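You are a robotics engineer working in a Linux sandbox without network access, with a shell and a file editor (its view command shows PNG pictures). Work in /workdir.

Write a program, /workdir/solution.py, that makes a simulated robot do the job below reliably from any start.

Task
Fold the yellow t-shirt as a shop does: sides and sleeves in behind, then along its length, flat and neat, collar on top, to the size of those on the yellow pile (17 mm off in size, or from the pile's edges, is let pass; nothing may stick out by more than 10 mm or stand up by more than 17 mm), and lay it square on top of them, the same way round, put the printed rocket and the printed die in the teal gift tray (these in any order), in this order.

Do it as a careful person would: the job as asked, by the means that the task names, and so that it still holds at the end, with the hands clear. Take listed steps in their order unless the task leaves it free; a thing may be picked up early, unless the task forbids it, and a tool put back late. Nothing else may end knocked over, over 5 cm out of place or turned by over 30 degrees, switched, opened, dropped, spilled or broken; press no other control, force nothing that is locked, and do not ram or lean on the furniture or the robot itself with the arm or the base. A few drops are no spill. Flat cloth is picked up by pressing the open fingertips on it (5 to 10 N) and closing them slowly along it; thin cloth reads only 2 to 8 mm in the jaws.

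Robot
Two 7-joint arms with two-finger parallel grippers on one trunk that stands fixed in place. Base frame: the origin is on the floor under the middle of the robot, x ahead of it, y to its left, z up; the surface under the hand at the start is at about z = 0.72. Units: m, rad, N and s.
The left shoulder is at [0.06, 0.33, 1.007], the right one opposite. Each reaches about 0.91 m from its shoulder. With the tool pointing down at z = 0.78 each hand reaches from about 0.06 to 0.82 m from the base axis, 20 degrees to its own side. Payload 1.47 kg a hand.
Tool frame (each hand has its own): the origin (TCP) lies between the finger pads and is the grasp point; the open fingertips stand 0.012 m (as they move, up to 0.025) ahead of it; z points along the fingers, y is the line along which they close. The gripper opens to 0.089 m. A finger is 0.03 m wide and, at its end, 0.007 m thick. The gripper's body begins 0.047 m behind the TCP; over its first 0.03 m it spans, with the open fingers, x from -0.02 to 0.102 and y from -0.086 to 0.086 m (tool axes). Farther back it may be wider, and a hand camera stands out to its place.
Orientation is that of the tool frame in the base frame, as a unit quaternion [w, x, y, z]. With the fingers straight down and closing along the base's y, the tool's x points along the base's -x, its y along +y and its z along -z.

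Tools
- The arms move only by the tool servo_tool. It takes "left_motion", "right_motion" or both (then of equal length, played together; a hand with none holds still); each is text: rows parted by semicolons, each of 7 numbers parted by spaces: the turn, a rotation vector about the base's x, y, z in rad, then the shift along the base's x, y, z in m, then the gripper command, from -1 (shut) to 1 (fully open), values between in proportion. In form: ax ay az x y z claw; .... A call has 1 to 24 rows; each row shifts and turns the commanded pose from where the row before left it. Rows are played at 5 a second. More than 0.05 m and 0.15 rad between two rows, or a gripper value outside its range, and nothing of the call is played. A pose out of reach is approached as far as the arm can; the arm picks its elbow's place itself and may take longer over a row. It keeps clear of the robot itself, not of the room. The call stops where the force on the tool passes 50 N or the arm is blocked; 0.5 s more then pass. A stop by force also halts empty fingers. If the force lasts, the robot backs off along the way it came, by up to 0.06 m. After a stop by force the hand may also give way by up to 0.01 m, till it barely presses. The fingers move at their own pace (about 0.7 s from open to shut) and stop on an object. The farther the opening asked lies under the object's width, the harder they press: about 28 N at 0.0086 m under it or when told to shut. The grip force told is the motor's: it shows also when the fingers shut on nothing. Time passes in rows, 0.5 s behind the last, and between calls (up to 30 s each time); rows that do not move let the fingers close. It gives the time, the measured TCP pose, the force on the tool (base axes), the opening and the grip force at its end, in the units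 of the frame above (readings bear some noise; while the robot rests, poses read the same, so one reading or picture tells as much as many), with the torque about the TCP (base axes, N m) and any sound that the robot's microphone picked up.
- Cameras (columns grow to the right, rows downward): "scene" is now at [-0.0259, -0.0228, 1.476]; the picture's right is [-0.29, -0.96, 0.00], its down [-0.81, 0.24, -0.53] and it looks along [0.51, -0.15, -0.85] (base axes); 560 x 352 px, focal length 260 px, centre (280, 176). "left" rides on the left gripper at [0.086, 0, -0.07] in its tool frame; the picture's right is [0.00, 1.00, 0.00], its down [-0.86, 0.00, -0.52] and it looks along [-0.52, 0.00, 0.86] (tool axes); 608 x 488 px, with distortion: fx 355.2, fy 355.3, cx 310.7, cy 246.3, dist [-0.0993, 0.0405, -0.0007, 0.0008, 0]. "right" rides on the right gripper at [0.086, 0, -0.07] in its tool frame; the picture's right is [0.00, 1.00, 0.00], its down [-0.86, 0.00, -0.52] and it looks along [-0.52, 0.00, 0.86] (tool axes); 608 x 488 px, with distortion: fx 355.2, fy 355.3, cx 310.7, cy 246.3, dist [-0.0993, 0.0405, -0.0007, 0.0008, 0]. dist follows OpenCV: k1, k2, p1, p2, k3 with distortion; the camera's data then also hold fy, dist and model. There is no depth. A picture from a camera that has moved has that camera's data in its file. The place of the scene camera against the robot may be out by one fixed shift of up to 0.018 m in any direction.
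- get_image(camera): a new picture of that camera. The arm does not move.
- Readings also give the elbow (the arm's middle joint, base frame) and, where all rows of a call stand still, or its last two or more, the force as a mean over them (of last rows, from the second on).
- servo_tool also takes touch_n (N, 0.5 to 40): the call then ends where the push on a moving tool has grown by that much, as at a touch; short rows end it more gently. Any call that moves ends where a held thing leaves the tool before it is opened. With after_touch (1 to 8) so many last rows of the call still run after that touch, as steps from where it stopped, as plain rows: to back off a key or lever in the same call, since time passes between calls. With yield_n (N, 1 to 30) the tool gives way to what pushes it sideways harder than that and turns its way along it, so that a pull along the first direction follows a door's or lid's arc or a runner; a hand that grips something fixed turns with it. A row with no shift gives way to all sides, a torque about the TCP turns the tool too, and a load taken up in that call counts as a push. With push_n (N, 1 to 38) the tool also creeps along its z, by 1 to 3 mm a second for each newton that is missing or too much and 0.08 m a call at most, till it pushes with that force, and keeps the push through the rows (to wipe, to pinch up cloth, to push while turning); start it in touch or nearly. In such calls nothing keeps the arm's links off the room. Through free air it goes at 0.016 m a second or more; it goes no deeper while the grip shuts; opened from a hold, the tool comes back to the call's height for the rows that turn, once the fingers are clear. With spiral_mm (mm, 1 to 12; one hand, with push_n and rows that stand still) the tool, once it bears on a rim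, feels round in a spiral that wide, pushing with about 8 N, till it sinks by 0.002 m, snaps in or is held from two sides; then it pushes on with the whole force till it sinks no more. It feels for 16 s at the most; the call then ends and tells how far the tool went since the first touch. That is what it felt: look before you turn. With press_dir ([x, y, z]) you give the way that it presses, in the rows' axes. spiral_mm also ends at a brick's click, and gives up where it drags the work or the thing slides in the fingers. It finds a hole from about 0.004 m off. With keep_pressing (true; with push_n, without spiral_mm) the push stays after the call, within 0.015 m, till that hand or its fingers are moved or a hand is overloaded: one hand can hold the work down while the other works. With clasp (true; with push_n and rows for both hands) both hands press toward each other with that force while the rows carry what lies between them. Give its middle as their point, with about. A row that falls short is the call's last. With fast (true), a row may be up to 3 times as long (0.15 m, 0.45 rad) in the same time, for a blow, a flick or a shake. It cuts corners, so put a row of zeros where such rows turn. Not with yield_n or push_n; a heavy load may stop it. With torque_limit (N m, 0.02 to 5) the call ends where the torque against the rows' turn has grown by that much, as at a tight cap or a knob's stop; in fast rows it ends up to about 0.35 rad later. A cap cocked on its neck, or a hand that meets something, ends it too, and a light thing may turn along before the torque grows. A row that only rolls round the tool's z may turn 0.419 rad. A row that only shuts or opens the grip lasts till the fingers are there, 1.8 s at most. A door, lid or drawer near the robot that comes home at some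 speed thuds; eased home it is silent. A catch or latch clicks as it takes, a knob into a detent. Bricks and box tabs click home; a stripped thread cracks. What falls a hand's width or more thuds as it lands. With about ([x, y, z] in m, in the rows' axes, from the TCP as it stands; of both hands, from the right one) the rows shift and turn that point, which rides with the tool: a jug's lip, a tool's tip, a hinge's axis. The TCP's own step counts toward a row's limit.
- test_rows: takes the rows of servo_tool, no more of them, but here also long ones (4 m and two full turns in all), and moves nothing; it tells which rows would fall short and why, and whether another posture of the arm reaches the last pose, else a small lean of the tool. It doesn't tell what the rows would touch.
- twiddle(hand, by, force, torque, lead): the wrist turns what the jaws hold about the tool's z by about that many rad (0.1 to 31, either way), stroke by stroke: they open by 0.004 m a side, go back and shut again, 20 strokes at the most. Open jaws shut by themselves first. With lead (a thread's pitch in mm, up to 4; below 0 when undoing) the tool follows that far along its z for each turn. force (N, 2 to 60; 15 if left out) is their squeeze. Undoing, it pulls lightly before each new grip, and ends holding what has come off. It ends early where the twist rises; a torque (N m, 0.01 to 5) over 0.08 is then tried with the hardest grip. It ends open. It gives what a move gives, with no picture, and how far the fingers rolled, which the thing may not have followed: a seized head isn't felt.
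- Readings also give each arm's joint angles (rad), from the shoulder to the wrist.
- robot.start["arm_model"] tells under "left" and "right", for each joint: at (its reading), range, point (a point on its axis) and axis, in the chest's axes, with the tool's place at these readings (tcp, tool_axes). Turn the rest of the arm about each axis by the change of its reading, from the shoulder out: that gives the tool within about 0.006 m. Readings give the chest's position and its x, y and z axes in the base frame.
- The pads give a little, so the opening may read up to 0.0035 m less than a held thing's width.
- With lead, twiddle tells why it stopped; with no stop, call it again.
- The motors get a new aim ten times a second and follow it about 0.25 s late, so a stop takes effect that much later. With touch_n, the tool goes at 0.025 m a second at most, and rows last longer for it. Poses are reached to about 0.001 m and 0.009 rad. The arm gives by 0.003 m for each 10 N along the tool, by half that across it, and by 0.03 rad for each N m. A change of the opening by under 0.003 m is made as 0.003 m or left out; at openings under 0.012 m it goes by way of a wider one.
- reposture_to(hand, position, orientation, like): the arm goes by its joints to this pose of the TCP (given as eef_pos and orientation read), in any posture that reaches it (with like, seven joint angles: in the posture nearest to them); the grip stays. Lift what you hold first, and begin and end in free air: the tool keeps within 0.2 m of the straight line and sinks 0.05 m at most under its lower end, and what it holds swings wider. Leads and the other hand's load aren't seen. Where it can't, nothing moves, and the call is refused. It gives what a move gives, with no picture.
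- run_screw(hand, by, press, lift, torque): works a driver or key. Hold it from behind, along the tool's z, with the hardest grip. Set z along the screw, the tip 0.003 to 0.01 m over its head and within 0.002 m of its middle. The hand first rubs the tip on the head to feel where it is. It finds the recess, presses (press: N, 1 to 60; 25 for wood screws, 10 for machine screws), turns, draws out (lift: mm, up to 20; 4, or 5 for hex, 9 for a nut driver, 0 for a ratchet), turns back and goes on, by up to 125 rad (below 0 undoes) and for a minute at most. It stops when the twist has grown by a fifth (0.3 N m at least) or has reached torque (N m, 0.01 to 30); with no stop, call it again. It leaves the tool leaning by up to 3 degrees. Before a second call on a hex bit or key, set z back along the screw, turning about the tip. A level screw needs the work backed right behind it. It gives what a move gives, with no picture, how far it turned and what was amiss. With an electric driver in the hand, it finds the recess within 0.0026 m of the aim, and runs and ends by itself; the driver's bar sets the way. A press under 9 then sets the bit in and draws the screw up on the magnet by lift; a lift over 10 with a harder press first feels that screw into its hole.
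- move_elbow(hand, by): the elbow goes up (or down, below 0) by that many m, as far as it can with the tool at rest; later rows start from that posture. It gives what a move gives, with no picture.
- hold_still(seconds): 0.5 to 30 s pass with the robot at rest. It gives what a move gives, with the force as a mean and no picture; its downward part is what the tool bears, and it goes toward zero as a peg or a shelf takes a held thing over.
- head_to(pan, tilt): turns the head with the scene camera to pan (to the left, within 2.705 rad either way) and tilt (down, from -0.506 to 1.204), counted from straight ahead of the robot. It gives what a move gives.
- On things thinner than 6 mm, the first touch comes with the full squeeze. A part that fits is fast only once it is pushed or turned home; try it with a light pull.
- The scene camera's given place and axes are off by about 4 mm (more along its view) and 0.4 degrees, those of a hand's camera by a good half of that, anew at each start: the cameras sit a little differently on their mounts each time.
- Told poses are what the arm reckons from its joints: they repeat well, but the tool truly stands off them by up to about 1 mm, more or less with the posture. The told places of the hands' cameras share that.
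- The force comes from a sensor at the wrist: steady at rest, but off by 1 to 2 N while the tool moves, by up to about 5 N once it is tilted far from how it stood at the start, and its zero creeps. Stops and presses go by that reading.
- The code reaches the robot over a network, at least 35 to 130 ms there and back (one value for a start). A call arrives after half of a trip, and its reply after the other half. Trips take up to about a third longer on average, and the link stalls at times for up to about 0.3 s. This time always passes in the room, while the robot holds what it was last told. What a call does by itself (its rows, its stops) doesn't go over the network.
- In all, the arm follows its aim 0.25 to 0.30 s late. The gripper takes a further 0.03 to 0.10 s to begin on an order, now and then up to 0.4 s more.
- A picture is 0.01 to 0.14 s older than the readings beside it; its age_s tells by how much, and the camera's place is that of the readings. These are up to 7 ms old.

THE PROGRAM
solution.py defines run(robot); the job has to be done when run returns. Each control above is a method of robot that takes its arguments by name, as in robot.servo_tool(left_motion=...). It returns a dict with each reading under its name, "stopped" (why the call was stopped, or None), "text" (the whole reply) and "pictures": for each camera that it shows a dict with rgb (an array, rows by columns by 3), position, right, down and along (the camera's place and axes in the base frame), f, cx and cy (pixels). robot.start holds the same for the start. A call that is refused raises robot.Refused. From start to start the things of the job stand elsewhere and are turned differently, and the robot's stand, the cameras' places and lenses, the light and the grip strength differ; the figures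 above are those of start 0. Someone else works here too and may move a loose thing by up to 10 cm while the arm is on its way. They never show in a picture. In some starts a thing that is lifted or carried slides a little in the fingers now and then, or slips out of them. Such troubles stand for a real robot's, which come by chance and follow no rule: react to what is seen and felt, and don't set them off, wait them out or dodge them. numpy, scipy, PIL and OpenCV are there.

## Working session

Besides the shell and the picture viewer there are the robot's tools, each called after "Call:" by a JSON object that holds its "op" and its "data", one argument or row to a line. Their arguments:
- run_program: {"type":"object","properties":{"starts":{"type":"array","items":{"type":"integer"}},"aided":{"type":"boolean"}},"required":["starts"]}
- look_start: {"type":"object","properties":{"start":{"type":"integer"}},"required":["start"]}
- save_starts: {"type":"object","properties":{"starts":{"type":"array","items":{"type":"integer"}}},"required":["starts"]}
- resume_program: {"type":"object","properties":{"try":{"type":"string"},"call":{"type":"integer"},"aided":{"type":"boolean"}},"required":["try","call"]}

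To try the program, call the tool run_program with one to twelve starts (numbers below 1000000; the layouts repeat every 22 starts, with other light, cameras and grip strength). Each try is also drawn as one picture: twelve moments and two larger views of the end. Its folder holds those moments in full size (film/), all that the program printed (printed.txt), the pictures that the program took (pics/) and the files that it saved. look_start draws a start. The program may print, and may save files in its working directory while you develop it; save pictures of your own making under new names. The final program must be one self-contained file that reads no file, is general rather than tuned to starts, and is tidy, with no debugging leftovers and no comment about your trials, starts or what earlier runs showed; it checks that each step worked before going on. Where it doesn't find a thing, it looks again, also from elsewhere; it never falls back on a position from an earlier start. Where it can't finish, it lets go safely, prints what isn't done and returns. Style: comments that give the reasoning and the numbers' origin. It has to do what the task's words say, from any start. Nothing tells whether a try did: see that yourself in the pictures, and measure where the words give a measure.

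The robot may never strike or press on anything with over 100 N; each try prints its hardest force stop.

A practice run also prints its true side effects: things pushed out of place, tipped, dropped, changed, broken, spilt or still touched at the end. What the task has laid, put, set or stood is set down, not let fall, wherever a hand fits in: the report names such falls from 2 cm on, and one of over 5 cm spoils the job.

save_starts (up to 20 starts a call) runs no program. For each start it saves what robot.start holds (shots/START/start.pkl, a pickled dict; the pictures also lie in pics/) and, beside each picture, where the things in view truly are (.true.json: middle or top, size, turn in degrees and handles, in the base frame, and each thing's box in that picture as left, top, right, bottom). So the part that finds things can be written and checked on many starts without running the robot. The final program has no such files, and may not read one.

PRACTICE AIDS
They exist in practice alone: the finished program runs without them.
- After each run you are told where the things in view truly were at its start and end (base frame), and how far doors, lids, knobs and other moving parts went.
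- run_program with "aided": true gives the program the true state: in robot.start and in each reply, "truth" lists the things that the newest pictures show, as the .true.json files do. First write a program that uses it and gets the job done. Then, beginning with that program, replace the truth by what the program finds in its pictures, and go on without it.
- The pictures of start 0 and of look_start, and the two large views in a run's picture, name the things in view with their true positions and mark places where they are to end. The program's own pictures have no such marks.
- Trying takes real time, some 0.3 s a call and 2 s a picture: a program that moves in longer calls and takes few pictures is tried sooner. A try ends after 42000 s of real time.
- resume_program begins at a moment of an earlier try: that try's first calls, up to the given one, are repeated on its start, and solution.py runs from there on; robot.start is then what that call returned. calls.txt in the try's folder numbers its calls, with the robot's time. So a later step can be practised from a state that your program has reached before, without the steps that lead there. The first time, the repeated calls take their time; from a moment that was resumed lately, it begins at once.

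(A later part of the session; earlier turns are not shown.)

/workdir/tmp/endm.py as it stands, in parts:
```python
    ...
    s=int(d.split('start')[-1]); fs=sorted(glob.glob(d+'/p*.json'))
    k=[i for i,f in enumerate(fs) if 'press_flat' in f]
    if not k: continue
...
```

```bash
cd /workdir; cat src/a_rig.py
```

```text
"""Fold the yellow t-shirt, lay it on the yellow pile, put the rocket and the die in the tray.

Limp cloth stays flat only while two hands keep an edge of it taut, so every fold is two-handed:
  1. The shirt lies face up. Both hands lift it by one side's fold line and lay it down on its
     face, across the robot's front: that turns it over and makes the first side fold at once.
  2. The other side and its sleeve are turned over the back.
  3. The inner end is turned over onto the outer end.
  4. Only one arm reaches the pile. That arm tows the folded shirt round till its open end faces
     the robot, and pushes the pile up beside it. Both hands lay the shirt on the pile, it is patted
     flat, and the pile is pushed back to where it stood.
  5. The rocket and the die are set in the tray.

All places are given as if the pile stood on the robot's right; Rig mirrors them when it doesn't.
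The OUTER hand is the one on the pile's side. Heights count from the table top. Units: m, rad, N.
"""
import itertools

import cv2
import numpy as np
from scipy.spatial.transform import Rotation

PI = np.pi
INNER, OUTER = 'inner', 'outer'
HANDS = (INNER, OUTER)

# From the robot's description.
TABLE_Z = 0.72
OPEN = 0.089
SHOULDER = {INNER: np.array([0.06, 0.33]), OUTER: np.array([0.06, -0.33])}
SHOULDER_HEIGHT = 1.007 - TABLE_Z
TIP_NARROW, TIP_WIDE = 0.024, 0.012     # fingertips ahead of the TCP, jaws narrow and wide open
FINGER_WIDTH, FINGER_END = 0.03, 0.007
CAMERA_ON_TOOL = (0.086, 0.0, -0.07)
TOOL_DOWN = Rotation.from_quat([0, 1, 0, 0])
# From arm_model: the wrist lies 0.271 behind the fingertips and 0.076 aside, and upper arm and
# forearm add up to 0.648. The arm is kept a little short of stretched, and not tightly folded.
WRIST_BEHIND, WRIST_ASIDE = 0.271, 0.076
WRIST_FARTHEST, WRIST_NEAREST = 0.633, 0.21


class Trouble(Exception):
    """A step didn't work."""


class OutOfReach(Trouble):
    """An arm fell short of a pose."""


class Missed(Trouble):
    """A step didn't work, but the hands are empty and it can be tried again."""


def vec(*values):
    return np.array(values, float)


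def unit(angle):
    return vec(np.cos(angle), np.sin(angle))


def azimuth(v):
    return float(np.arctan2(v[1], v[0]))


def wrap(angle):
    return (angle + PI) % (2 * PI) - PI


def left_of(v):
    return vec(-v[1], v[0])


def norm(v):
    return float(np.linalg.norm(v))


# ------------------------------------------------------------------------------------ poses
# A pose is [x, y, height, yaw, lean x, lean y, gap] of the fingertips. At yaw 0 the hand's camera
# is on the robot's side; the lean is the angle by which the fingers point off the vertical.

def pose(xy, height, yaw, lean=(0, 0), gap=0.0):
    return vec(xy[0], xy[1], height, yaw, lean[0], lean[1], gap)


def shifted(q, by=(0, 0), up=0.0, height=None, turn=0.0, lean=None, gap=None):
    return pose(q[:2] + by, q[2] + up if height is None else height, q[3] + turn,
                q[4:6] if lean is None else lean, q[6] if gap is None else gap)


def rotation_of(q):
    return Rotation.from_rotvec([q[5], -q[4], 0]) * Rotation.from_rotvec([0, 0, q[3]]) * TOOL_DOWN


def tcp_of(q):
    return vec(q[0], q[1], q[2] + TABLE_Z) - TIP_NARROW * rotation_of(q).apply([0, 0, 1])


def drawn_back(gap):
    """By how much the fingertips stand short of TIP_NARROW: they swing on links as the jaws open."""
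    return (TIP_NARROW - TIP_WIDE) * (max(0.0, gap - 0.025) / (OPEN - 0.025)) ** 2


def yaw_for(hand, xy, camera_azimuth):
    """The yaw that puts the camera that way, on the branch that the last joint can reach.

    That joint is at its stop when the camera is under the forearm. The forearm comes in a little
    from the outside (0.45 rad), as the elbow stands out.
    """
    middle = azimuth(xy - SHOULDER[hand]) + (PI - 0.45) * (1 if hand == INNER else -1)
    return middle + wrap(camera_azimuth - PI - middle)


def wrist_distance(hand, q):
    tool = rotation_of(q).apply([0, 0, 1])
    arm = vec(*(q[:2] - SHOULDER[hand]), q[2] - SHOULDER_HEIGHT) - WRIST_BEHIND * tool
    aside = vec(arm[0], arm[1], 0)
    aside -= tool * (aside @ tool)
    return norm(arm - WRIST_ASIDE * aside / norm(aside))


def within_reach(hand, q, way=None):
    """The pose, leaning just enough (along `way`, else from the shoulder) for the arm to get there."""
    outward = unit(azimuth(q[:2] - SHOULDER[hand]))
    way = outward if way is None else way * np.sign(way @ outward)
    for _ in range(42):
        distance = wrist_distance(hand, q)
        if WRIST_NEAREST <= distance <= WRIST_FARTHEST:
            break
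        q = shifted(q, lean=q[4:6] + way * (0.02 if distance > WRIST_FARTHEST else -0.02))
    return q


def camera_pose(hand, xy, height, heading=0.0, tilt=0.35):
    """The pose that holds the camera over xy. Tilted 0.35, the part of its picture that is clear
    of the fingers lies evenly about the vertical."""
    q = pose(xy, 0, yaw_for(hand, xy, heading), tilt * unit(heading), OPEN)
    q[:3] = vec(xy[0], xy[1], height) - rotation_of(q).apply(CAMERA_ON_TOOL - vec(0, 0, TIP_NARROW))
    return q


class Rig:
    """The robot, seen in the mirrored frame and moved by poses."""

    def __init__(self, robot):
        self.robot, self.reading = robot, robot.start
        self.aim = {}
        self.set_mirror(1)

    def set_mirror(self, mirror):
        self.mirror = vec(1, mirror, 1)
        self.side = dict(zip(HANDS, ('left', 'right')[::mirror]))
        for hand in HANDS:
            self.aim[hand] = self.measured(hand, min(OPEN, self.read(hand, 'opening')))

    def read(self, hand, name):
        return self.reading[f'{self.side[hand]}_{name}']

    def measured(self, hand, gap=0.0):
        w, *axis = self.read(hand, 'orientation')
        rotation = Rotation.from_quat([*(vec(*axis) * self.mirror * self.mirror[1]), w])
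        tool = rotation.apply([0, 0, 1])
        tips = vec(*self.read(hand, 'eef_pos')) * self.mirror + TIP_NARROW * tool
        lean = unit(azimuth(tool)) * np.arctan2(norm(tool[:2]), -tool[2])
        yaw = (Rotation.from_rotvec([-lean[1], lean[0], 0]) * rotation * TOOL_DOWN.inv()).as_rotvec()[2]
        # The last joint tells how many whole turns belong to the yaw.
        rolled = (self.read(hand, 'joint angles')[6] + PI) * (1 if hand == INNER else -1)
        about = azimuth(tips[:2] - SHOULDER[hand]) + rolled
        return pose(tips, tips[2] - TABLE_Z, about + wrap(yaw - about), lean, gap)

    def aim_at_measured(self, *hands):
        for hand in hands:
            self.aim[hand] = self.measured(hand, self.aim[hand][6])
            # A pressing hand is held above its aim: by arm and pads, 0.5 mm for each newton.
            self.aim[hand][2] -= 0.0005 * max(0.0, self.read(hand, 'contact_force')[2])

    def holds(self, hand, least=0.001):
        """Empty jaws shut to nothing; the thinnest pinch of cloth reads 2 mm."""
        return self.read(hand, 'opening') > least

    def _rows(self, paths):
        rows = {}
        for hand, path in paths.items():
            lines = []
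            for a, b in zip([self.aim[hand]] + path, path):
                turn = (rotation_of(b) * rotation_of(a).inv()).as_rotvec() * self.mirror * self.mirror[1]
                shift = (tcp_of(b) - tcp_of(a)) * self.mirror
                lines.append(' '.join(f'{v:.5f}' for v in (*turn, *shift, 2 * b[6] / OPEN - 1)))
            rows[f'{self.side[hand]}_motion'] = '; '.join(lines)
        return rows

    def _fill_in(self, paths, step, rows):
        """Cuts the way to each next pose into rows short enough for servo_tool (0.05 m, 0.15 rad)."""
        filled = {hand: [] for hand in paths}
        at = {hand: self.aim[hand] for hand in paths}
        for poses in zip(*paths.values()):
            count = rows
            for hand, q in zip(paths, poses):
                count = max(count, norm(tcp_of(q) - tcp_of(at[hand])) / step, norm((q - at[hand])[3:6]) / 0.13)
            count = int(np.ceil(count - 1e-6))
            for hand, q in zip(paths, poses):
                filled[hand] += [at[hand] + (q - at[hand]) * i / count for i in range(1, count + 1)]
                at[hand] = q
        return filled

    def move(self, paths, step=0.045, rows=1, **options):
        """Takes each hand through its pose or list of poses. With touch_n, tells whether it touched."""
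        paths = {hand: path if isinstance(path, list) else [path] for hand, path in paths.items()}
        left, setbacks = self._fill_in(paths, step, rows), 0
        while any(left.values()):
            part = {hand: path[:24] for hand, path in left.items()}
            self.reading = self.robot.servo_tool(**self._rows(part), **options)
            self.aim.update({hand: path[-1] for hand, path in part.items()})
            stopped = self.reading['stopped'] or ''
            size = 2 if 'push_n' in options else 3      # a pushing hand finds its own height
            off = max(norm((self.measured(hand) - self.aim[hand])[:size]) for hand in part)
            if stopped or off > 0.008 or 'push_n' in options:
                self.aim_at_measured(*part)
            if 'as much as was asked' in stopped:
                return True
            if stopped and 'left the tool' not in stopped:
                raise Trouble(stopped)
            if not stopped and (off <= 0.008 or ('push_n' in options and off <= 0.02)):
                left = {hand: path[24:] for hand, path in left.items()}
                if 'push_n' in options:
                    left = {hand: [shifted(q, height=self.aim[hand][2]) for q in path]
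                            for hand, path in left.items()}
                continue
            # The call ended early: go on from the row after the one where the hands are.
            setbacks += 1
            if setbacks > 4:
                raise OutOfReach('an arm cannot get where it is needed')
            gaps = sum(np.linalg.norm((np.array(path) - self.aim[hand])[:, :6] * [1, 1, 1, .2, .2, .2], axis=1)
                       for hand, path in part.items())
            onward = int(np.argmin(gaps)) + setbacks
            left = self._fill_in({hand: path[min(onward, len(path) - 1):] for hand, path in left.items()}, step, 1)
        return False

    def picture(self, hand):
        shot = dict(self.robot.get_image(camera=self.side[hand])['pictures'][self.side[hand]])
        for name in ('position', 'right', 'down', 'along'):
            shot[name] = vec(*shot[name]) * self.mirror
        return shot

    def rise(self, *hands, to=0.13):
        low = {hand: within_reach(hand, shifted(self.aim[hand], height=to))
               for hand in hands if self.aim[hand][2] < to - 0.01}
        if low:
            self.move(low)

    def untwist(self, hand):
        """Left to itself, the shoulder winds its first and third joints against each other till one
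        is at its stop, or swings the elbow far out. Where it has begun to, the elbow is put back in
        line with the hand."""
        joints, q = vec(*self.read(hand, 'joint angles')), self.measured(hand)
        sign = -1 if hand == INNER else 1
        ahead = azimuth(q[:2] - SHOULDER[hand])
        twist = joints[0] - sign * ahead
        if abs(twist) > 1.0 or abs(np.sin(twist) * joints[1]) > 0.7:
            like = [sign * ahead, joints[1] * np.cos(twist), 0, joints[3], 0, joints[5], sign * (ahead - q[3]) - PI]
            self.rise(hand, to=0.2)
            try:
                self.reading = self.robot.reposture_to(
                    hand=self.side[hand], position=list(self.read(hand, 'eef_pos')),
                    orientation=list(self.read(hand, 'orientation')), like=[float(angle) for angle in like])
            except self.robot.Refused:
                pass
            self.aim_at_measured(hand)

    def travel(self, goals, tries=2):
        """Goes to the goals over everything on the table; the tallest thing there is 0.08 high."""
        self.rise(*goals)
        paths = {}
        for hand, goal in goals.items():
            goal = shifted(goal, height=max(goal[2], 0.13))
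            paths[hand] = [within_reach(hand, self.aim[hand] + (goal - self.aim[hand]) * part)
                           for part in (0.5, 1.0)]
        try:
            self.move(paths)
        except OutOfReach:
            if tries == 1:
                raise
            for hand in goals:
                self.untwist(hand)
            self.travel(goals, tries - 1)
        self.aim_at_measured(*goals)

    def parked(self, hand):
        xy = SHOULDER[hand] + vec(0.40, 0.0)
        return pose(xy, 0.22, yaw_for(hand, xy, 0.0), gap=self.aim[hand][6])

    def look(self, xy, height, hand=OUTER, heading=0.0, tilt=0.35):
        """A picture from above xy, with the other hand out of the way."""
        other = INNER if hand == OUTER else OUTER
        self.travel({hand: camera_pose(hand, xy, height, heading, tilt), other: self.parked(other)})
        shot = self.picture(hand)
        self.untwist(other)
        self.untwist(hand)
        return shot
```

```bash
cd /workdir; sed -i "s/'press_flat' in f/'stage_a' in f/" tmp/endm.py; python3 tmp/endm.py 021; python3 tmp/stg.py tmp/s1.png 021 222,223,224,226,229 stage_a,stage_t,stage_b,stage_c,onto_pile-see_pile 300; python3 tmp/stg.py tmp/s2.png 021 230,236,240,220,228 stage_a,stage_t,stage_b,stage_c,onto_pile-see_pile 300; python3 tmp/slv.py 021
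```

```text
228 F along -110.. 83 (193) across  -84.. 88 (172) turn -0.4 neck  91   1 top 40 31 29 29 30 30 30
220 F along -119.. 91 (210) across  -80.. 88 (168) turn  0.7 neck  95   3 top 33 33 27 25 26 26 26 26 26
236 N along -109.. 96 (204) across  -84.. 84 (168) turn  2.0 neck  94 -13 top 38 33 33 32 32
224 N along -113.. 85 (198) across  -88.. 91 (180) turn -1.5 neck  94  -2 top 38 33 28 28 29 29 29
223 N along -116.. 89 (204) across  -90.. 93 (183) turn  2.4 neck  98  -3 top 35 31 28 28 28 27
229 N along -118.. 86 (205) across  -86.. 87 (173) turn -0.1 neck  99  -2 top 35 36 34 34 34 34
230 N along -123.. 84 (207) across  -89.. 90 (179) turn -2.2 neck  94  10 top 34 30 29 29 29 29
222 N along -122.. 85 (207) across  -89.. 96 (185) turn  0.4 neck  85  12 top 35 35 32 31 31 30 30 30 30
226 N along -114.. 87 (202) across  -91.. 84 (175) turn  0.3 neck  93   2 top 37 31 30 27 27 27 27
240 N along -118.. 91 (209) across  -88.. 92 (180) turn -0.2 neck  97   3 top 30 29 28 27 27 27 27
222 stage_a   along -117.. 82 across  -86.. 97 (183) neck  81  16 z  1 top 35 hem [ 56. -22.  64.  31.] sleeves [ 10. -15.   2.  32.]
222 stage_t   along -118.. 85 across  -85.. 97 (182) neck  82  15 z  1 top 35 hem [ 56. -24.  64.  30.] sleeves [  9. -14.   3.  31.]
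222 stage_b   along -117.. 88 across  -87.. 98 (185) neck  84  11 z  1 top 32 hem [ 56. -24.  63.  31.] sleeves [  9. -14.   3.  31.]
222 stage_c   along -118.. 87 across  -89.. 96 (185) neck  85  11 z  1 top 31 hem [ 56. -25.  63.  31.] sleeves [  9. -15.   3.  29.]
222 onto_pile-see_pile along -120.. 86 across  -88.. 95 (183) neck  85  11 z  1 top 31 hem [ 56. -25.  63.  31.] sleeves [ 10. -14.   3.  30.]
223 stage_a   along -113.. 86 across  -85.. 94 (178) neck  91  -0 z  1 top 35 hem [ 72. -26.  72.  22.] sleeves [ 26. -41.  20.  52.]
223 stage_t   along -112.. 88 across  -88.. 90 (177) neck  94  -3 z  1 top 31 hem [ 71. -26.  72.  21.] sleeves [ 26. -41.  20.  51.]
223 stage_b   along -113.. 88 across  -89.. 93 (183) neck  98  -4 z  1 top 28 hem [ 71. -27.  72.  21.] sleeves [ 26. -41.  21.  51.]
223 onto_pile-see_pile along -115.. 89 across  -90.. 93 (183) neck  99  -4 z  1 top 28 hem [ 72. -28.  73.  21.] sleeves [ 25. -40.  21.  51.]
224 stage_a   along -113.. 87 across  -85.. 83 (168) neck  88   0 z  3 top 38 hem [ 71. -26.  73.  30.] sleeves [ 25. -23.  -7.  47.]
224 stage_b   along -112.. 86 across  -87.. 92 (179) neck  93  -3 z  9 top 33 hem [ 73. -25.  73.  30.] sleeves [ 24. -22.  -7.  47.]
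224 onto_pile-see_pile along -113.. 87 across  -87.. 92 (179) neck  93  -4 z  9 top 28 hem [ 73. -25.  74.  29.] sleeves [ 25. -23.  -6.  48.]
226 stage_a   along -112.. 82 across  -85.. 91 (177) neck  87   6 z  7 top 37 hem [ 79. -28.  80.  24.] sleeves [ 12. -15.   0.  52.]
226 stage_t   along -109.. 86 across  -89.. 89 (178) neck  92   5 z  8 top 31 hem [ 81. -30.  81.  19.] sleeves [ 14. -17.   3.  50.]
226 stage_b   along -109.. 87 across  -91.. 88 (180) neck  94   3 z  7 top 30 hem [ 81. -29.  81.  19.] sleeves [ 14. -17.   3.  50.]
226 onto_pile-see_pile along -115.. 87 across  -91.. 84 (176) neck  93   4 z  7 top 27 hem [ 81. -29.  81.  19.] sleeves [ 14. -17.   3.  50.]
229 stage_a   along -119.. 86 across  -82.. 87 (169) neck  89   1 z  2 top 35 hem [ 72. -34.  58.  20.] sleeves [ 1. 90. 12. 54.]
229 stage_b   along -117.. 87 across  -85.. 87 (172) neck  95  -2 z  2 top 36 hem [ 72. -34.  58.  20.] sleeves [-0. 89. 12. 54.]
229 onto_pile-see_pile along -118.. 87 across  -86.. 87 (172) neck  98  -2 z  2 top 34 hem [ 73. -34.  58.  18.] sleeves [-0. 89. 12. 53.]
230 stage_a   along -122.. 85 across  -86.. 89 (175) neck  93  10 z  1 top 34 hem [ 68. -28.  61.  34.] sleeves [ 14. -44.   9.  53.]
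230 stage_b   along -121.. 85 across  -88.. 89 (177) neck  93  10 z  3 top 30 hem [ 68. -28.  61.  34.] sleeves [ 12. -43.   9.  53.]
230 onto_pile-see_pile along -123.. 84 across  -89.. 90 (179) neck  93  10 z  2 top 29 hem [ 68. -28.  61.  34.] sleeves [ 12. -43.   9.  54.]
236 stage_a   along -108.. 89 across  -81.. 84 (165) neck  91 -13 z  1 top 38 hem [ 73. -22.  80.  33.] sleeves [15. 13. 34. 50.]
236 stage_b   along -108.. 96 across  -84.. 84 (168) neck  92 -14 z  1 top 33 hem [ 77. -20.  83.  35.] sleeves [15. 13. 35. 51.]
236 onto_pile-see_pile along -109.. 95 across  -83.. 85 (168) neck  92 -14 z  1 top 33 hem [ 77. -20.  83.  36.] sleeves [15. 13. 33. 55.]
240 stage_a   along -116.. 83 across  -88.. 92 (180) neck  93   4 z  1 top 30 hem [ 71. -29.  72.  27.] sleeves [ 16. -46.  13.  55.]
240 stage_t   along -117.. 84 across  -89.. 92 (182) neck  94   4 z  1 top 29 hem [ 71. -29.  72.  27.] sleeves [ 17. -46.  13.  55.]
240 stage_b   along -117.. 91 across  -88.. 91 (180) neck  98   2 z  1 top 28 hem [ 71. -29.  72.  27.] sleeves [ 18. -45.  12.  55.]
240 onto_pile-see_pile along -118.. 90 across  -88.. 92 (180) neck  97   2 z  1 top 27 hem [ 71. -29.  72.  27.] sleeves [ 18. -45.  12.  55.]
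220 stage_a   along -119.. 89 across  -80.. 87 (166) neck  90   3 z  1 top 33 hem [ 72.  33.  67. -20.] sleeves [ 18.  64.   8. -65.]
220 stage_t   along -119.. 90 across  -80.. 88 (168) neck  92   5 z  1 top 33 hem [ 72.  31.  67. -20.] sleeves [ 17.  64.   9. -64.]
220 stage_b   along -118.. 91 across  -81.. 88 (169) neck  93   3 z  1 top 27 hem [ 72.  29.  67. -21.] sleeves [ 18.  64.   7. -64.]
220 onto_pile-see_pile along -119.. 91 across  -81.. 88 (169) neck  93   3 z  1 top 25 hem [ 72.  29.  67. -21.] sleeves [ 18.  64.   8. -64.]
228 stage_a   along -106.. 80 across  -83.. 89 (172) neck  87   0 z 19 top 40 hem [ 92.  23.  84. -17.] sleeves [ 18.  57.   8. -56.]
228 stage_b   along -106.. 82 across  -84.. 89 (173) neck  90   1 z 18 top 31 hem [ 92.  23.  84. -18.] sleeves [ 18.  57.   7. -57.]
228 onto_pile-see_pile along -111.. 82 across  -83.. 88 (171) neck  90   0 z 18 top 29 hem [ 92.  23.  84. -18.] sleeves [ 18.  57.   7. -57.]
021 222 2:(  92  -44 z 21) 1:(  75   61 z  6) | 2:( -47   -9 z 18) 1:( -67   29 z 30) | 2:(  95  -12 z  5) 1:(  97   26 z 24) | 2:(  91  -16 z  5) 1:(  94   24 z 23)
021 223 2:(  85  -57 z 19) 1:(  82   44 z 18) | 2:( -44  -28 z 32) 1:( -75   39 z 60) | 2:(  77  -38 z  9) 1:(  79   50 z 15) | 2:(  75  -41 z  8) 1:(  79   48 z 16)
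021 224 2:(  85  -39 z 21) 1:(  83   62 z  5) | 2:( -42  -18 z 27) 1:( -96   36 z 31) | 2:(  67  -25 z  7) 1:( 102   47 z 14) | 2:(  64  -26 z  7) 1:( 100   48 z 14)
021 226 2:(  89  -60 z 21) 1:(  83   40 z 18) | 2:( -65  -22 z 12) 1:(-105   39 z 36) | 2:(  82  -10 z  5) 1:(  94   54 z 13) | 2:(  80  -12 z  5) 1:(  96   52 z 13)
021 229 2:(  85  -48 z 18) 1:(  86   57 z  5) | 2:( -62   73 z 25) 1:( -88   39 z 59) | 2:( 102   89 z  8) 1:(  88   53 z 25) | 2:(  96   82 z  8) 1:(  87   49 z 26)
021 230 2:(  90  -44 z 20) 1:(  80   58 z  6) | 2:( -68  -46 z 37) 1:( -81   52 z 51) | 2:(  90  -53 z  9) 1:(  87   48 z 14) | 2:(  90  -54 z  9) 1:(  87   49 z 14)
021 236 2:(  92  -47 z 18) 1:(  78   63 z  6) | 2:( -52   12 z 24) 1:( -89   41 z 60) | 2:(  70   21 z  5) 1:(  66   57 z 16) | 2:(  66   20 z  5) 1:(  68   56 z 14)
021 240 2:(  89  -53 z 21) 1:(  85   41 z 17) | 2:( -63  -55 z 41) 1:( -87   34 z 46) | 2:(  83  -46 z  9) 1:(  85   49 z 13) | 2:(  83  -49 z  9) 1:(  85   48 z 13)
```

View /workdir/tmp/s1.png

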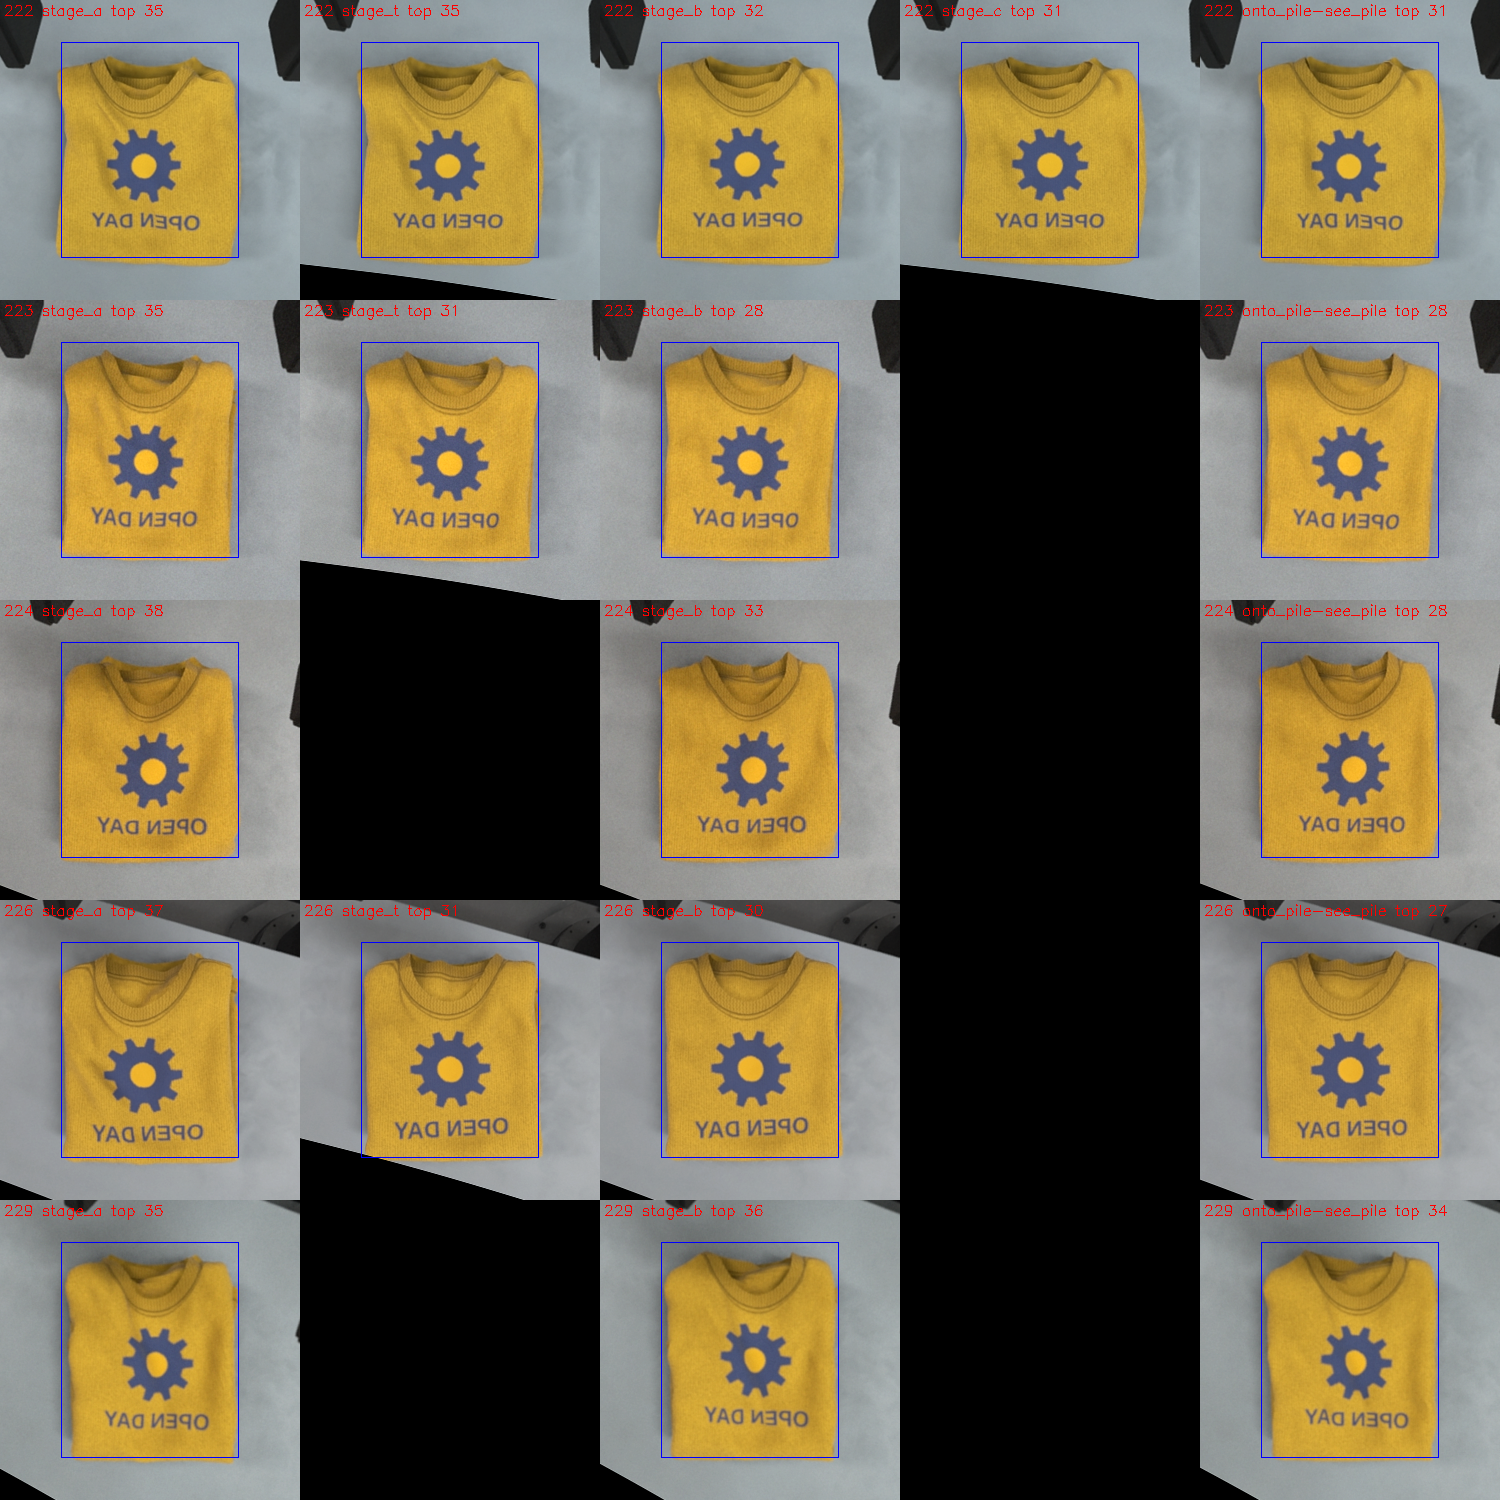

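View /workdir/tmp/s2.png

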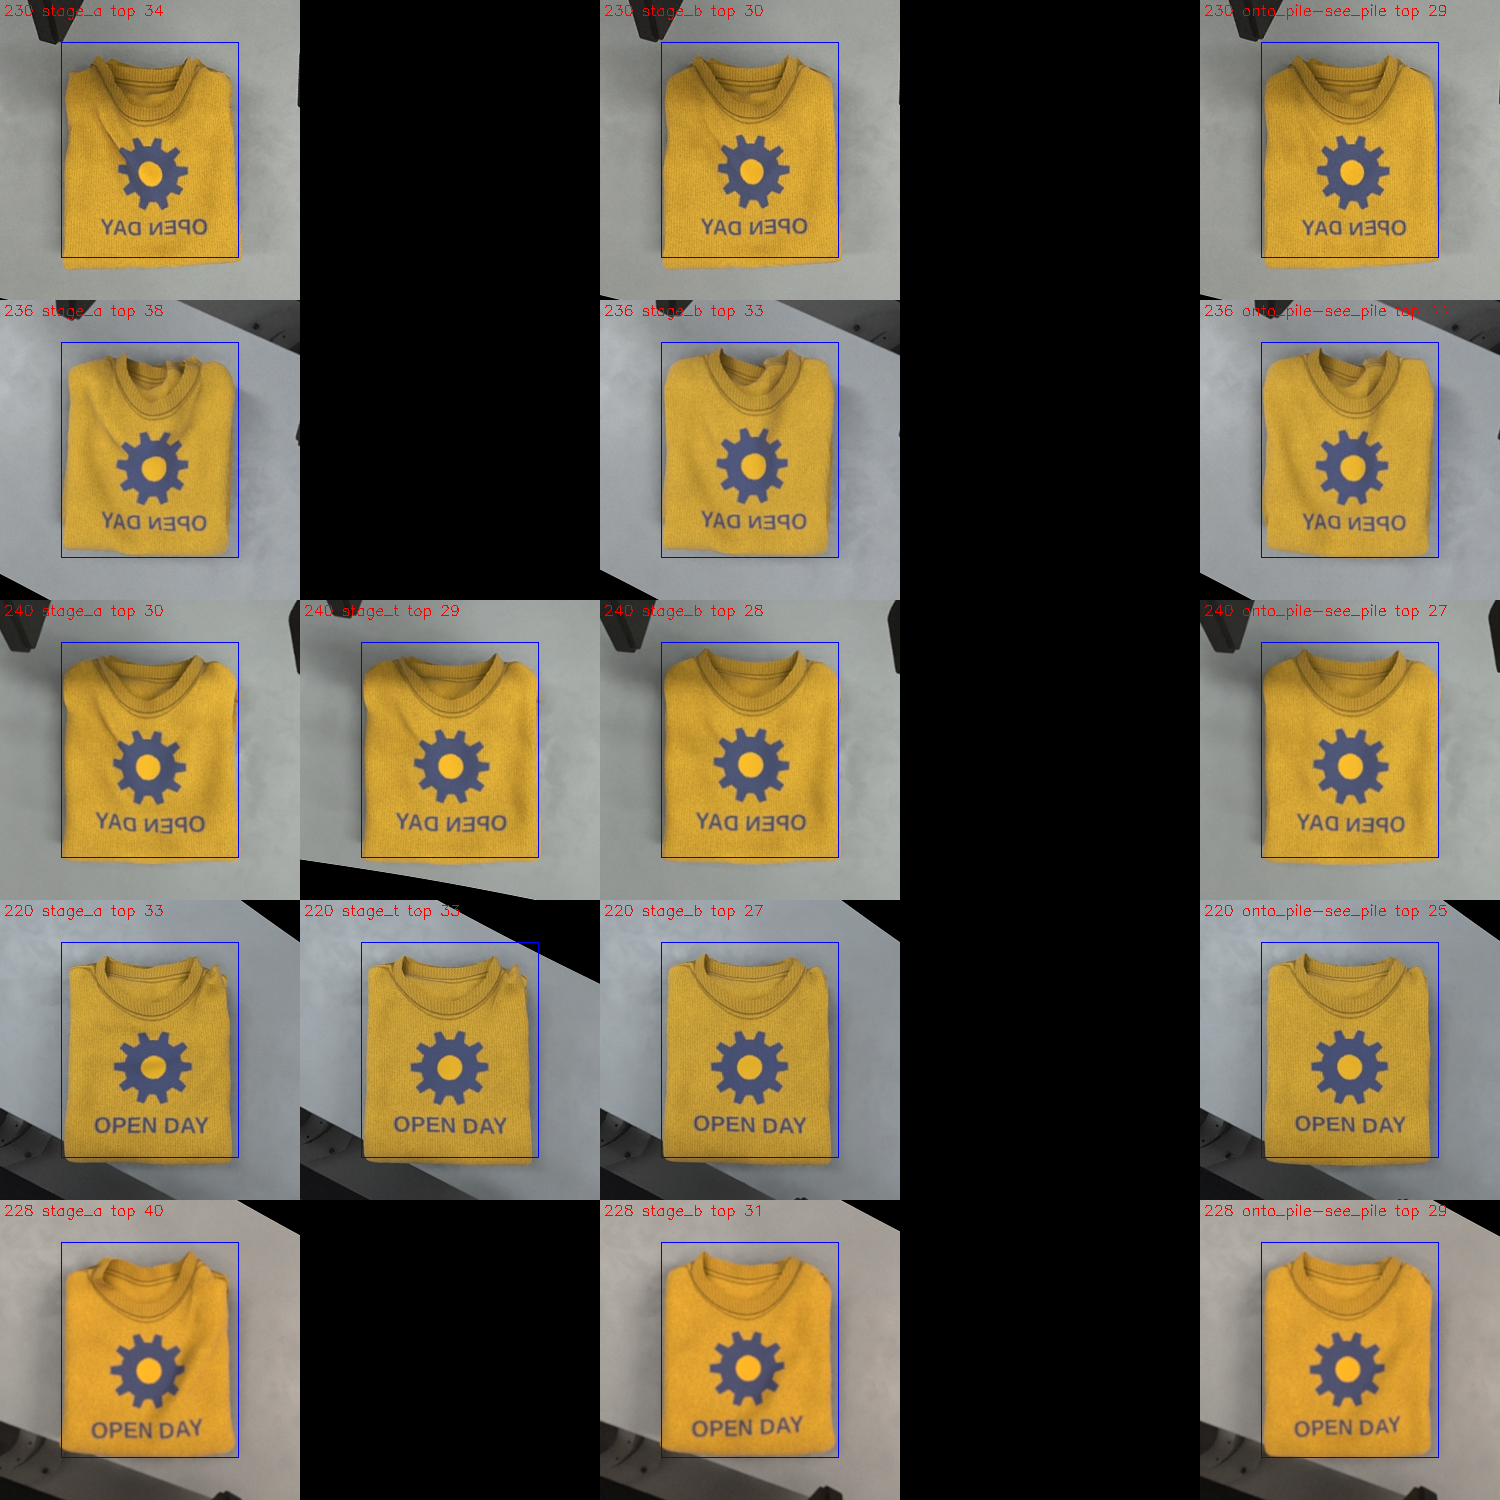

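```bash
cd /workdir; grep -n "fold_in_length" runs/021_start225/log.txt | head -3; awk '/PIC p07_fold_second/{f=1} f' runs/021_start225/log.txt | cut -c1-230 | tail -75
```

```text
93: 75.3 1707 fold_in_length.look.travel n=14
96:PIC p08_fold_in_length ('yellow t', [0.463, -0.196, 0.727], None, 0.742)
97: 81.5 1727 fold_in_length.take_corners.travel n=24
      i [0.488 0.011 0.014 1.577 0.287 0.004] F=[0.3, -0.5, 0.6] o=0.0022 q=0.9 0.5 -0.2 2.2 -0.3 0.3 -0.5 T=[0.06, 0.1, 0.02]
      o [ 0.42  -0.308  0.02  -1.572  0.294 -0.002] F=[0.0, 0.4, 0.0] o=0.0037 q=0.5 0.1 -0.6 2.9 -0.4 -0.1 -1.2 T=[-0.03, -0.02, -0.02]
 70.4 1692 fold_second_side.let_go n=5
      i [0.454 0.011 0.034 1.578 0.294 0.002] F=[0.7, -0.4, 0.7] o=0.0255 q=1.0 0.3 -0.2 2.3 -0.4 0.3 -0.5 T=[0.06, 0.11, 0.02]
      o [ 0.386 -0.308  0.04  -1.568  0.157 -0.013] F=[-0.2, 0.0, 0.0] o=0.0248 q=0.6 -0.2 -0.6 2.9 -0.4 0.2 -1.2 T=[0.0, -0.03, 0.0]
 71.8 1697 fold_second_side.let_go.rise n=3
      i [0.454 0.011 0.128 1.578 0.294 0.002] F=[0.5, -0.4, 0.7] o=0.0255 q=0.9 0.1 -0.2 2.3 -0.3 0.6 -0.6 T=[0.06, 0.11, 0.01]
      o [ 0.385 -0.308  0.128 -1.568  0.157 -0.013] F=[0.1, 0.3, 0.0] o=0.0248 q=0.6 -0.5 -0.5 2.8 -0.5 0.7 -1.2 T=[-0.03, 0.01, -0.01]
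 75.3 1707 fold_in_length.look.travel n=14
      i [ 0.456  0.33   0.218  3.14  -0.008 -0.008] F=[-0.3, -0.2, 0.3] o=0.0255 q=0.5 -0.3 -0.5 2.3 -0.1 1.1 0.1 T=[0.03, -0.02, 0.0]
      o [ 0.414 -0.187  0.3   -3.146  0.342  0.009] F=[-0.3, -0.1, 0.6] o=0.0888 q=0.3 -0.6 0.1 2.5 -0.1 1.0 0.5 T=[0.02, -0.01, -0.01]
PIC p08_fold_in_length ('yellow t', [0.463, -0.196, 0.727], None, 0.742)
 81.5 1727 fold_in_length.take_corners.travel n=24
      i [ 0.519  0.143  0.146  3.158 -0.001 -0.09 ] F=[0.2, -0.1, -0.2] o=0.0403 q=0.7 0.2 -0.3 2.1 0.2 0.9 0.2 T=[0.01, 0.04, -0.01]
      o [ 0.356 -0.086  0.152 -0.225  0.025 -0.085] F=[0.0, -0.3, 0.3] o=0.0411 q=1.0 -0.2 -0.2 2.4 -0.1 0.9 -2.1 T=[0.04, -0.01, 0.0]
 83.0 1732 fold_in_length.take_corners.travel n=2
      i [ 0.524  0.127  0.14   3.158  0.007 -0.102] F=[0.0, 0.2, -0.3] o=0.0403 q=0.7 0.2 -0.3 2.1 0.2 0.8 0.3 T=[-0.03, 0.01, -0.01]
      o [ 0.351 -0.078  0.14   0.02  -0.005 -0.096] F=[-0.2, -0.1, 0.1] o=0.0385 q=1.0 -0.1 -0.2 2.4 -0.1 0.9 -2.3 T=[0.02, -0.04, -0.01]
 84.0 1734 fold_in_length.take_corners.hover.travel n=2
      i [ 0.525  0.127  0.14   3.158 -0.001 -0.1  ] F=[0.2, 0.2, -0.3] o=0.0403 q=0.7 0.2 -0.3 2.1 0.2 0.9 0.3 T=[-0.02, 0.03, -0.01]
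 85.6 1738 fold_in_length.take_corners.hover n=5
      i [ 0.526  0.025  0.055  3.158 -0.001 -0.1  ] F=[0.3, -0.2, -0.1] o=0.0403 q=0.8 0.5 -0.3 1.9 0.3 0.7 0.3 T=[0.02, 0.04, 0.0]
 86.5 1751 fold_in_length.take_corners.pinch n=2
      i [ 0.526  0.027  0.005  3.15   0.002 -0.098] F=[0.0, 0.1, 0.0] o=0.0403 q=0.8 0.6 -0.2 1.9 0.4 0.6 0.3 T=[-0.04, 0.0, -0.01]
 87.7 1788 fold_in_length.take_corners.pinch n=3
      i [ 0.525  0.026  0.002  3.15   0.    -0.094] F=[-4.3, 2.0, 9.8] o=0.0407 q=0.8 0.6 -0.2 1.9 0.4 0.6 0.3 T=[0.25, 0.14, 0.05]
 89.7 1866 fold_in_length.take_corners.pinch n=7
      i [ 0.528  0.007  0.004  3.156  0.009 -0.102] F=[-0.1, 1.8, 6.3] o=0.0041 q=0.8 0.6 -0.2 1.9 0.4 0.6 0.3 T=[-0.01, 0.02, 0.0]
 90.7 1909 fold_in_length.take_corners.pinch n=2
      i [ 0.526  0.007  0.025  3.156  0.005 -0.092] F=[0.2, 0.0, -0.3] o=0.0041 q=0.8 0.6 -0.2 1.9 0.3 0.7 0.4 T=[0.0, 0.04, 0.01]
 91.7 1952 fold_in_length.take_corners n=2
      i [ 0.525  0.007  0.02   3.15  -0.25  -0.103] F=[0.3, -0.2, -1.0] o=0.0041 q=0.7 0.7 -0.2 1.6 0.4 1.0 0.3 T=[0.01, 0.07, -0.01]
 92.7 1988 fold_in_length.take_corners.hover.travel n=2
      o [ 0.39  -0.078  0.141  0.012  0.003 -0.1  ] F=[-0.1, 0.1, 0.0] o=0.0385 q=0.9 -0.0 -0.3 2.3 -0.1 0.9 -2.4 T=[-0.01, -0.02, 0.0]
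 94.0 2043 fold_in_length.take_corners.hover n=5
      o [ 0.39  -0.003  0.118  0.012  0.003 -0.1  ] F=[-0.2, 0.1, 0.2] o=0.0385 q=1.0 0.2 -0.2 2.1 -0.0 0.9 -2.3 T=[-0.02, -0.03, 0.0] 
   TEXT ['right hand out of reach, approached as far as the arm can: row 3 (row 3: the arm would meet the other arm; short by 0.028 m and 0.0 rad)']
 94.8 2076 fold_in_length.take_corners.hover n=3
      o [ 0.39  -0.003  0.118  0.012  0.003 -0.098] F=[-0.1, 0.2, 0.2] o=0.0385 q=1.0 0.2 -0.2 2.1 -0.0 0.9 -2.3 T=[-0.03, -0.02, 0.0] 
   TEXT ['right hand out of reach, approached as far as the arm can: row 1 (row 1: the arm would meet the other arm; short by 0.027 m and 0.0 rad)']
 95.6 2109 fold_in_length.take_corners.hover n=2
      o [ 0.39  -0.003  0.117  0.012  0.003 -0.1  ] F=[0.0, -0.2, 0.2] o=0.0385 q=1.0 0.2 -0.2 2.1 -0.0 0.9 -2.3 T=[0.03, -0.01, -0.01] 
   TEXT ['right hand out of reach, approached as far as the arm can: row 1 (row 1: the arm would meet the other arm; short by 0.032 m and 0.0 rad)']
 96.4 2140 fold_in_length.take_corners.hover n=2
      o [ 0.39  -0.003  0.117  0.012  0.003 -0.098] F=[0.0, -0.1, 0.3] o=0.0385 q=1.0 0.2 -0.2 2.1 -0.0 0.9 -2.3 T=[0.01, -0.01, 0.0] 
   TEXT ['right hand out of reach, approached as far as the arm can: row 1 (row 1: the arm would meet the other arm; short by 0.033 m and 0.0 rad)']
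 97.2 2170 fold_in_length.take_corners.hover n=2
      o [ 0.39  -0.003  0.117  0.012  0.003 -0.1  ] F=[-0.1, -0.1, 0.2] o=0.0385 q=1.0 0.2 -0.2 2.1 -0.0 0.9 -2.3 T=[0.02, -0.02, 0.0] 
   TEXT ['right hand out of reach, approached as far as the arm can: row 1 (row 1: the arm would meet the other arm; short by 0.033 m and 0.0 rad)']
TROUBLE OutOfReach ('an arm cannot get where it is needed',) fold_in_length.take_corners.hover
Traceback (most recent call last):
  File "solution.py", line 1497, in run
    place = attempt(fold, rig, *place, not layout.shirt.collar_far)
  File "solution.py", line 1485, in attempt
    return step(*arguments)
  File "solution.py", line 951, in fold_in_length
    pair = take_corners(rig, outline, along, depth, {INNER: azimuth(away), OUTER: azimuth(-away)}, 4, 0.24, wanted=3.3)
  File "solution.py", line 758, in take_corners
    hover(rig, grips[OUTER])
    ~~~~~^^^^^^^^^^^^^^^^^^^
  File "solution.py", line 712, in hover
    rig.move({grip.hand: [within_reach(grip.hand, shifted(grip.pose, height=0.11)), shifted(grip.pose, up=0.05)]
    ~~~~~~~~^^^^^^^^^^^^^^^^^^^^^^^^^^^^^^^^^^^^^^^^^^^^^^^^^^^^^^^^^^^^^^^^^^^^^^^^^^^^^^^^^^^^^^^^^^^^^^^^^^^^
  File "solution.py", line 231, in move
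    raise OutOfReach('an arm cannot get where it is needed')
<run_path>.OutOfReach: an arm cannot get where it is needed
 98.1 2211 put_down.put_down n=1
      i [ 0.526  0.007  0.011  3.15  -0.246 -0.101] F=[-0.2, 0.2, -0.6] o=0.0041 q=0.7 0.7 -0.2 1.6 0.4 1.0 0.3 T=[-0.03, 0.0, 0.01]
 99.7 2267 put_down.put_down n=3
      i [ 0.525  0.007  0.011  3.15  -0.246 -0.101] F=[-0.1, 0.3, -0.8] o=0.0244 q=0.7 0.7 -0.2 1.6 0.4 1.0 0.3 T=[-0.04, 0.01, 0.01]
101.0 2305 put_down.put_down.rise n=3
      i [ 0.526  0.007  0.13   3.15  -0.246 -0.101] F=[0.0, 0.2, -0.8] o=0.0244 q=0.7 0.6 -0.2 1.5 0.3 1.2 0.4 T=[-0.04, 0.03, 0.0]
      o [ 0.39  -0.004  0.13   0.012  0.003 -0.098] F=[-0.1, -0.5, -0.1] o=0.0385 q=1.0 0.2 -0.2 2.1 -0.1 0.9 -2.3 T=[0.06, -0.03, 0.0]
```

```bash
cd /workdir; awk '/PIC p11_/{f=1} f' runs/021_start227/log.txt | cut -c1-250 | tail -70
```

```text
PIC p11_fold_in_length ('yellow t', [0.409, -0.13, 0.743], None, 0.846)
PIC p12_fold_in_length ('yellow t', [0.409, -0.13, 0.743], None, 0.846)
123.3 3091 fold_in_length.carry n=5
      i [ 0.489 -0.187  0.026  3.264 -0.009  0.146] F=[0.2, -0.8, 0.1] o=0.0035 q=1.1 1.1 -0.4 0.9 0.3 1.3 0.9 T=[0.13, 0.05, 0.01]
      o [ 0.342 -0.205  0.025  0.127 -0.005  0.273] F=[0.2, 0.3, -0.5] o=0.0035 q=1.5 -0.3 -1.3 2.9 -0.0 0.3 -3.1 T=[-0.02, -0.01, -0.01]
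124.9 3183 fold_in_length.let_go n=5
      i [ 0.492 -0.223  0.045  3.268  0.061  0.056] F=[0.3, 0.0, -0.5] o=0.0252 q=1.1 1.1 -0.4 0.9 0.3 1.2 0.9 T=[0.02, 0.02, -0.01]
      o [ 0.346 -0.242  0.045  0.119 -0.002  0.273] F=[-0.4, -0.1, -0.5] o=0.0252 q=1.2 -0.5 -1.3 2.9 -0.4 0.4 -2.9 T=[0.03, -0.06, -0.02]
126.8 3190 fold_in_length.let_go.rise n=2
      i [ 0.492 -0.223  0.128  3.266  0.076  0.037] F=[0.0, 0.1, -0.3] o=0.0252 q=1.1 1.0 -0.4 0.9 0.3 1.3 0.9 T=[-0.01, -0.02, -0.01]
      o [ 0.345 -0.241  0.13   0.119 -0.002  0.271] F=[0.0, -0.2, -0.5] o=0.0252 q=1.0 -0.8 -1.0 2.8 -0.5 0.9 -2.7 T=[0.03, 0.01, -0.01]
131.8 3205 onto_pile.see_folded.look.travel n=22
      i [ 0.459  0.33   0.219  3.14   0.002 -0.   ] F=[0.3, 0.2, -0.7] o=0.0252 q=1.0 -0.4 -0.9 2.3 -0.3 1.1 0.3 T=[0.0, 0.02, 0.0]
      o [ 0.38  -0.121  0.24  -2.554  0.331  0.226] F=[0.0, 0.0, -0.5] o=0.0864 q=0.5 -0.6 0.1 2.7 0.1 0.7 -0.1 T=[0.02, 0.0, 0.0]
PIC p13_onto_pile-see_folded ('yellow t', [0.41, -0.144, 0.731], None, 0.761)
LOG see_folded [pts([ 0.413 -0.155]), [[ 0.413 -0.16 ], [-0.112  0.994], 0.2499, 0.1828]]
136.4 3222 onto_pile.see_pile.look.travel n=14
      i [0.459 0.331 0.22  3.14  0.002 0.002] F=[0.2, -0.4, -0.4] o=0.0252 q=1.0 -0.4 -0.9 2.3 -0.3 1.1 0.3 T=[0.07, 0.02, 0.0]
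      o [ 0.617 -0.632  0.259 -3.633  0.4   -0.215] F=[-0.2, -0.5, -0.8] o=0.0864 q=-0.1 0.2 -0.4 1.9 0.2 0.6 -0.1 T=[0.03, -0.07, 0.02]
PIC p14_onto_pile-see_pile ('yellow t', [0.41, -0.144, 0.731], None, 0.761) ('folded y', [0.647, -0.65, 0.751], -111.0, None) ('folded y', [0.657, -0.647, 0.73], -113.0, None)
LOG print_of [ 0.633 -0.642]
LOG see_pile Pile([ 0.648 -0.651] -19.3 0.219 0.180 [ 0.633 -0.642])
LOG plan_swing [[[[ 0.53  -0.079], 0.8928], [[ 0.552 -0.096], 0.7348], [[ 0.571 -0.115], 0.5768], [[ 0.586 -0.138], 0.4189], [[ 0.741 -0.068], 0.4189]], Pile([ 0.441 -0.39 ] 25.0 0.000 0.000 None)]
141.5 3239 onto_pile.swing_round.hover.travel n=14
      o [ 0.4   -0.148  0.139 -3.035  0.021 -0.252] F=[0.1, -0.4, -0.2] o=0.0435 q=0.5 -0.1 0.2 2.4 -0.2 1.0 0.7 T=[0.04, 0.02, 0.0]
143.2 3244 onto_pile.swing_round.hover n=5
      o [ 0.4   -0.046  0.059 -3.033  0.032 -0.247] F=[-0.1, -0.5, -0.6] o=0.0435 q=0.6 0.3 0.2 2.2 -0.3 0.9 0.9 T=[0.06, -0.01, 0.0]
144.5 3248 onto_pile.swing_round.pinch n=2
      o [ 0.4   -0.045  0.029 -3.031  0.032 -0.245] F=[0.1, -0.3, 1.1] o=0.0435 q=0.6 0.4 0.2 2.2 -0.4 0.8 0.9 T=[0.11, -0.02, -0.01] 
   TEXT ['stops so far: 1, the hardest at 50 N', 'stopped in row 2 (right hand): the force on the tool passed its limit at 50 N (the readings are from after the stop); the commanded pose is now the measured one']
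TROUBLE Trouble ('stopped in row 2 (right hand): the force on the tool passed its limit at 50 N (the readings are from after the stop); the commanded pose is now the measured one',) onto_pile.swing_round.pinch
Traceback (most recent call last):
  File "solution.py", line 1499, in run
    onto_pile(rig, layout, *place)
    ~~~~~~~~~^^^^^^^^^^^^^^^^^^^^^
  File "solution.py", line 1340, in onto_pile
    outline, box = see_folded(rig, *attempt(swing_round, rig, outline, box, path))
                                    ~~~~~~~^^^^^^^^^^^^^^^^^^^^^^^^^^^^^^^^^^^^^^
  File "solution.py", line 1485, in attempt
    return step(*arguments)
  File "solution.py", line 1109, in swing_round
    pinch(rig, grip, wanted=3.5)
    ~~~~~^^^^^^^^^^^^^^^^^^^^^^^
  File "solution.py", line 722, in pinch
    rig.move({hand: grip.pose for hand, grip in grips.items()}, step=0.03)
    ~~~~~~~~^^^^^^^^^^^^^^^^^^^^^^^^^^^^^^^^^^^^^^^^^^^^^^^^^^^^^^^^^^^^^^
  File "solution.py", line 221, in move
    raise Trouble(stopped)
<run_path>.Trouble: stopped in row 2 (right hand): the force on the tool passed its limit at 50 N (the readings are from after the stop); the commanded pose is now the measured one
146.6 3255 put_down.put_down.rise n=3
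      o [ 0.4   -0.045  0.13  -3.031  0.032 -0.247] F=[0.1, -0.4, -0.1] o=0.0435 q=0.6 0.2 0.2 2.1 -0.3 1.0 0.8 T=[0.06, 0.02, -0.01] 
   TEXT ['stops so far: 1, the hardest at 50 N']
```

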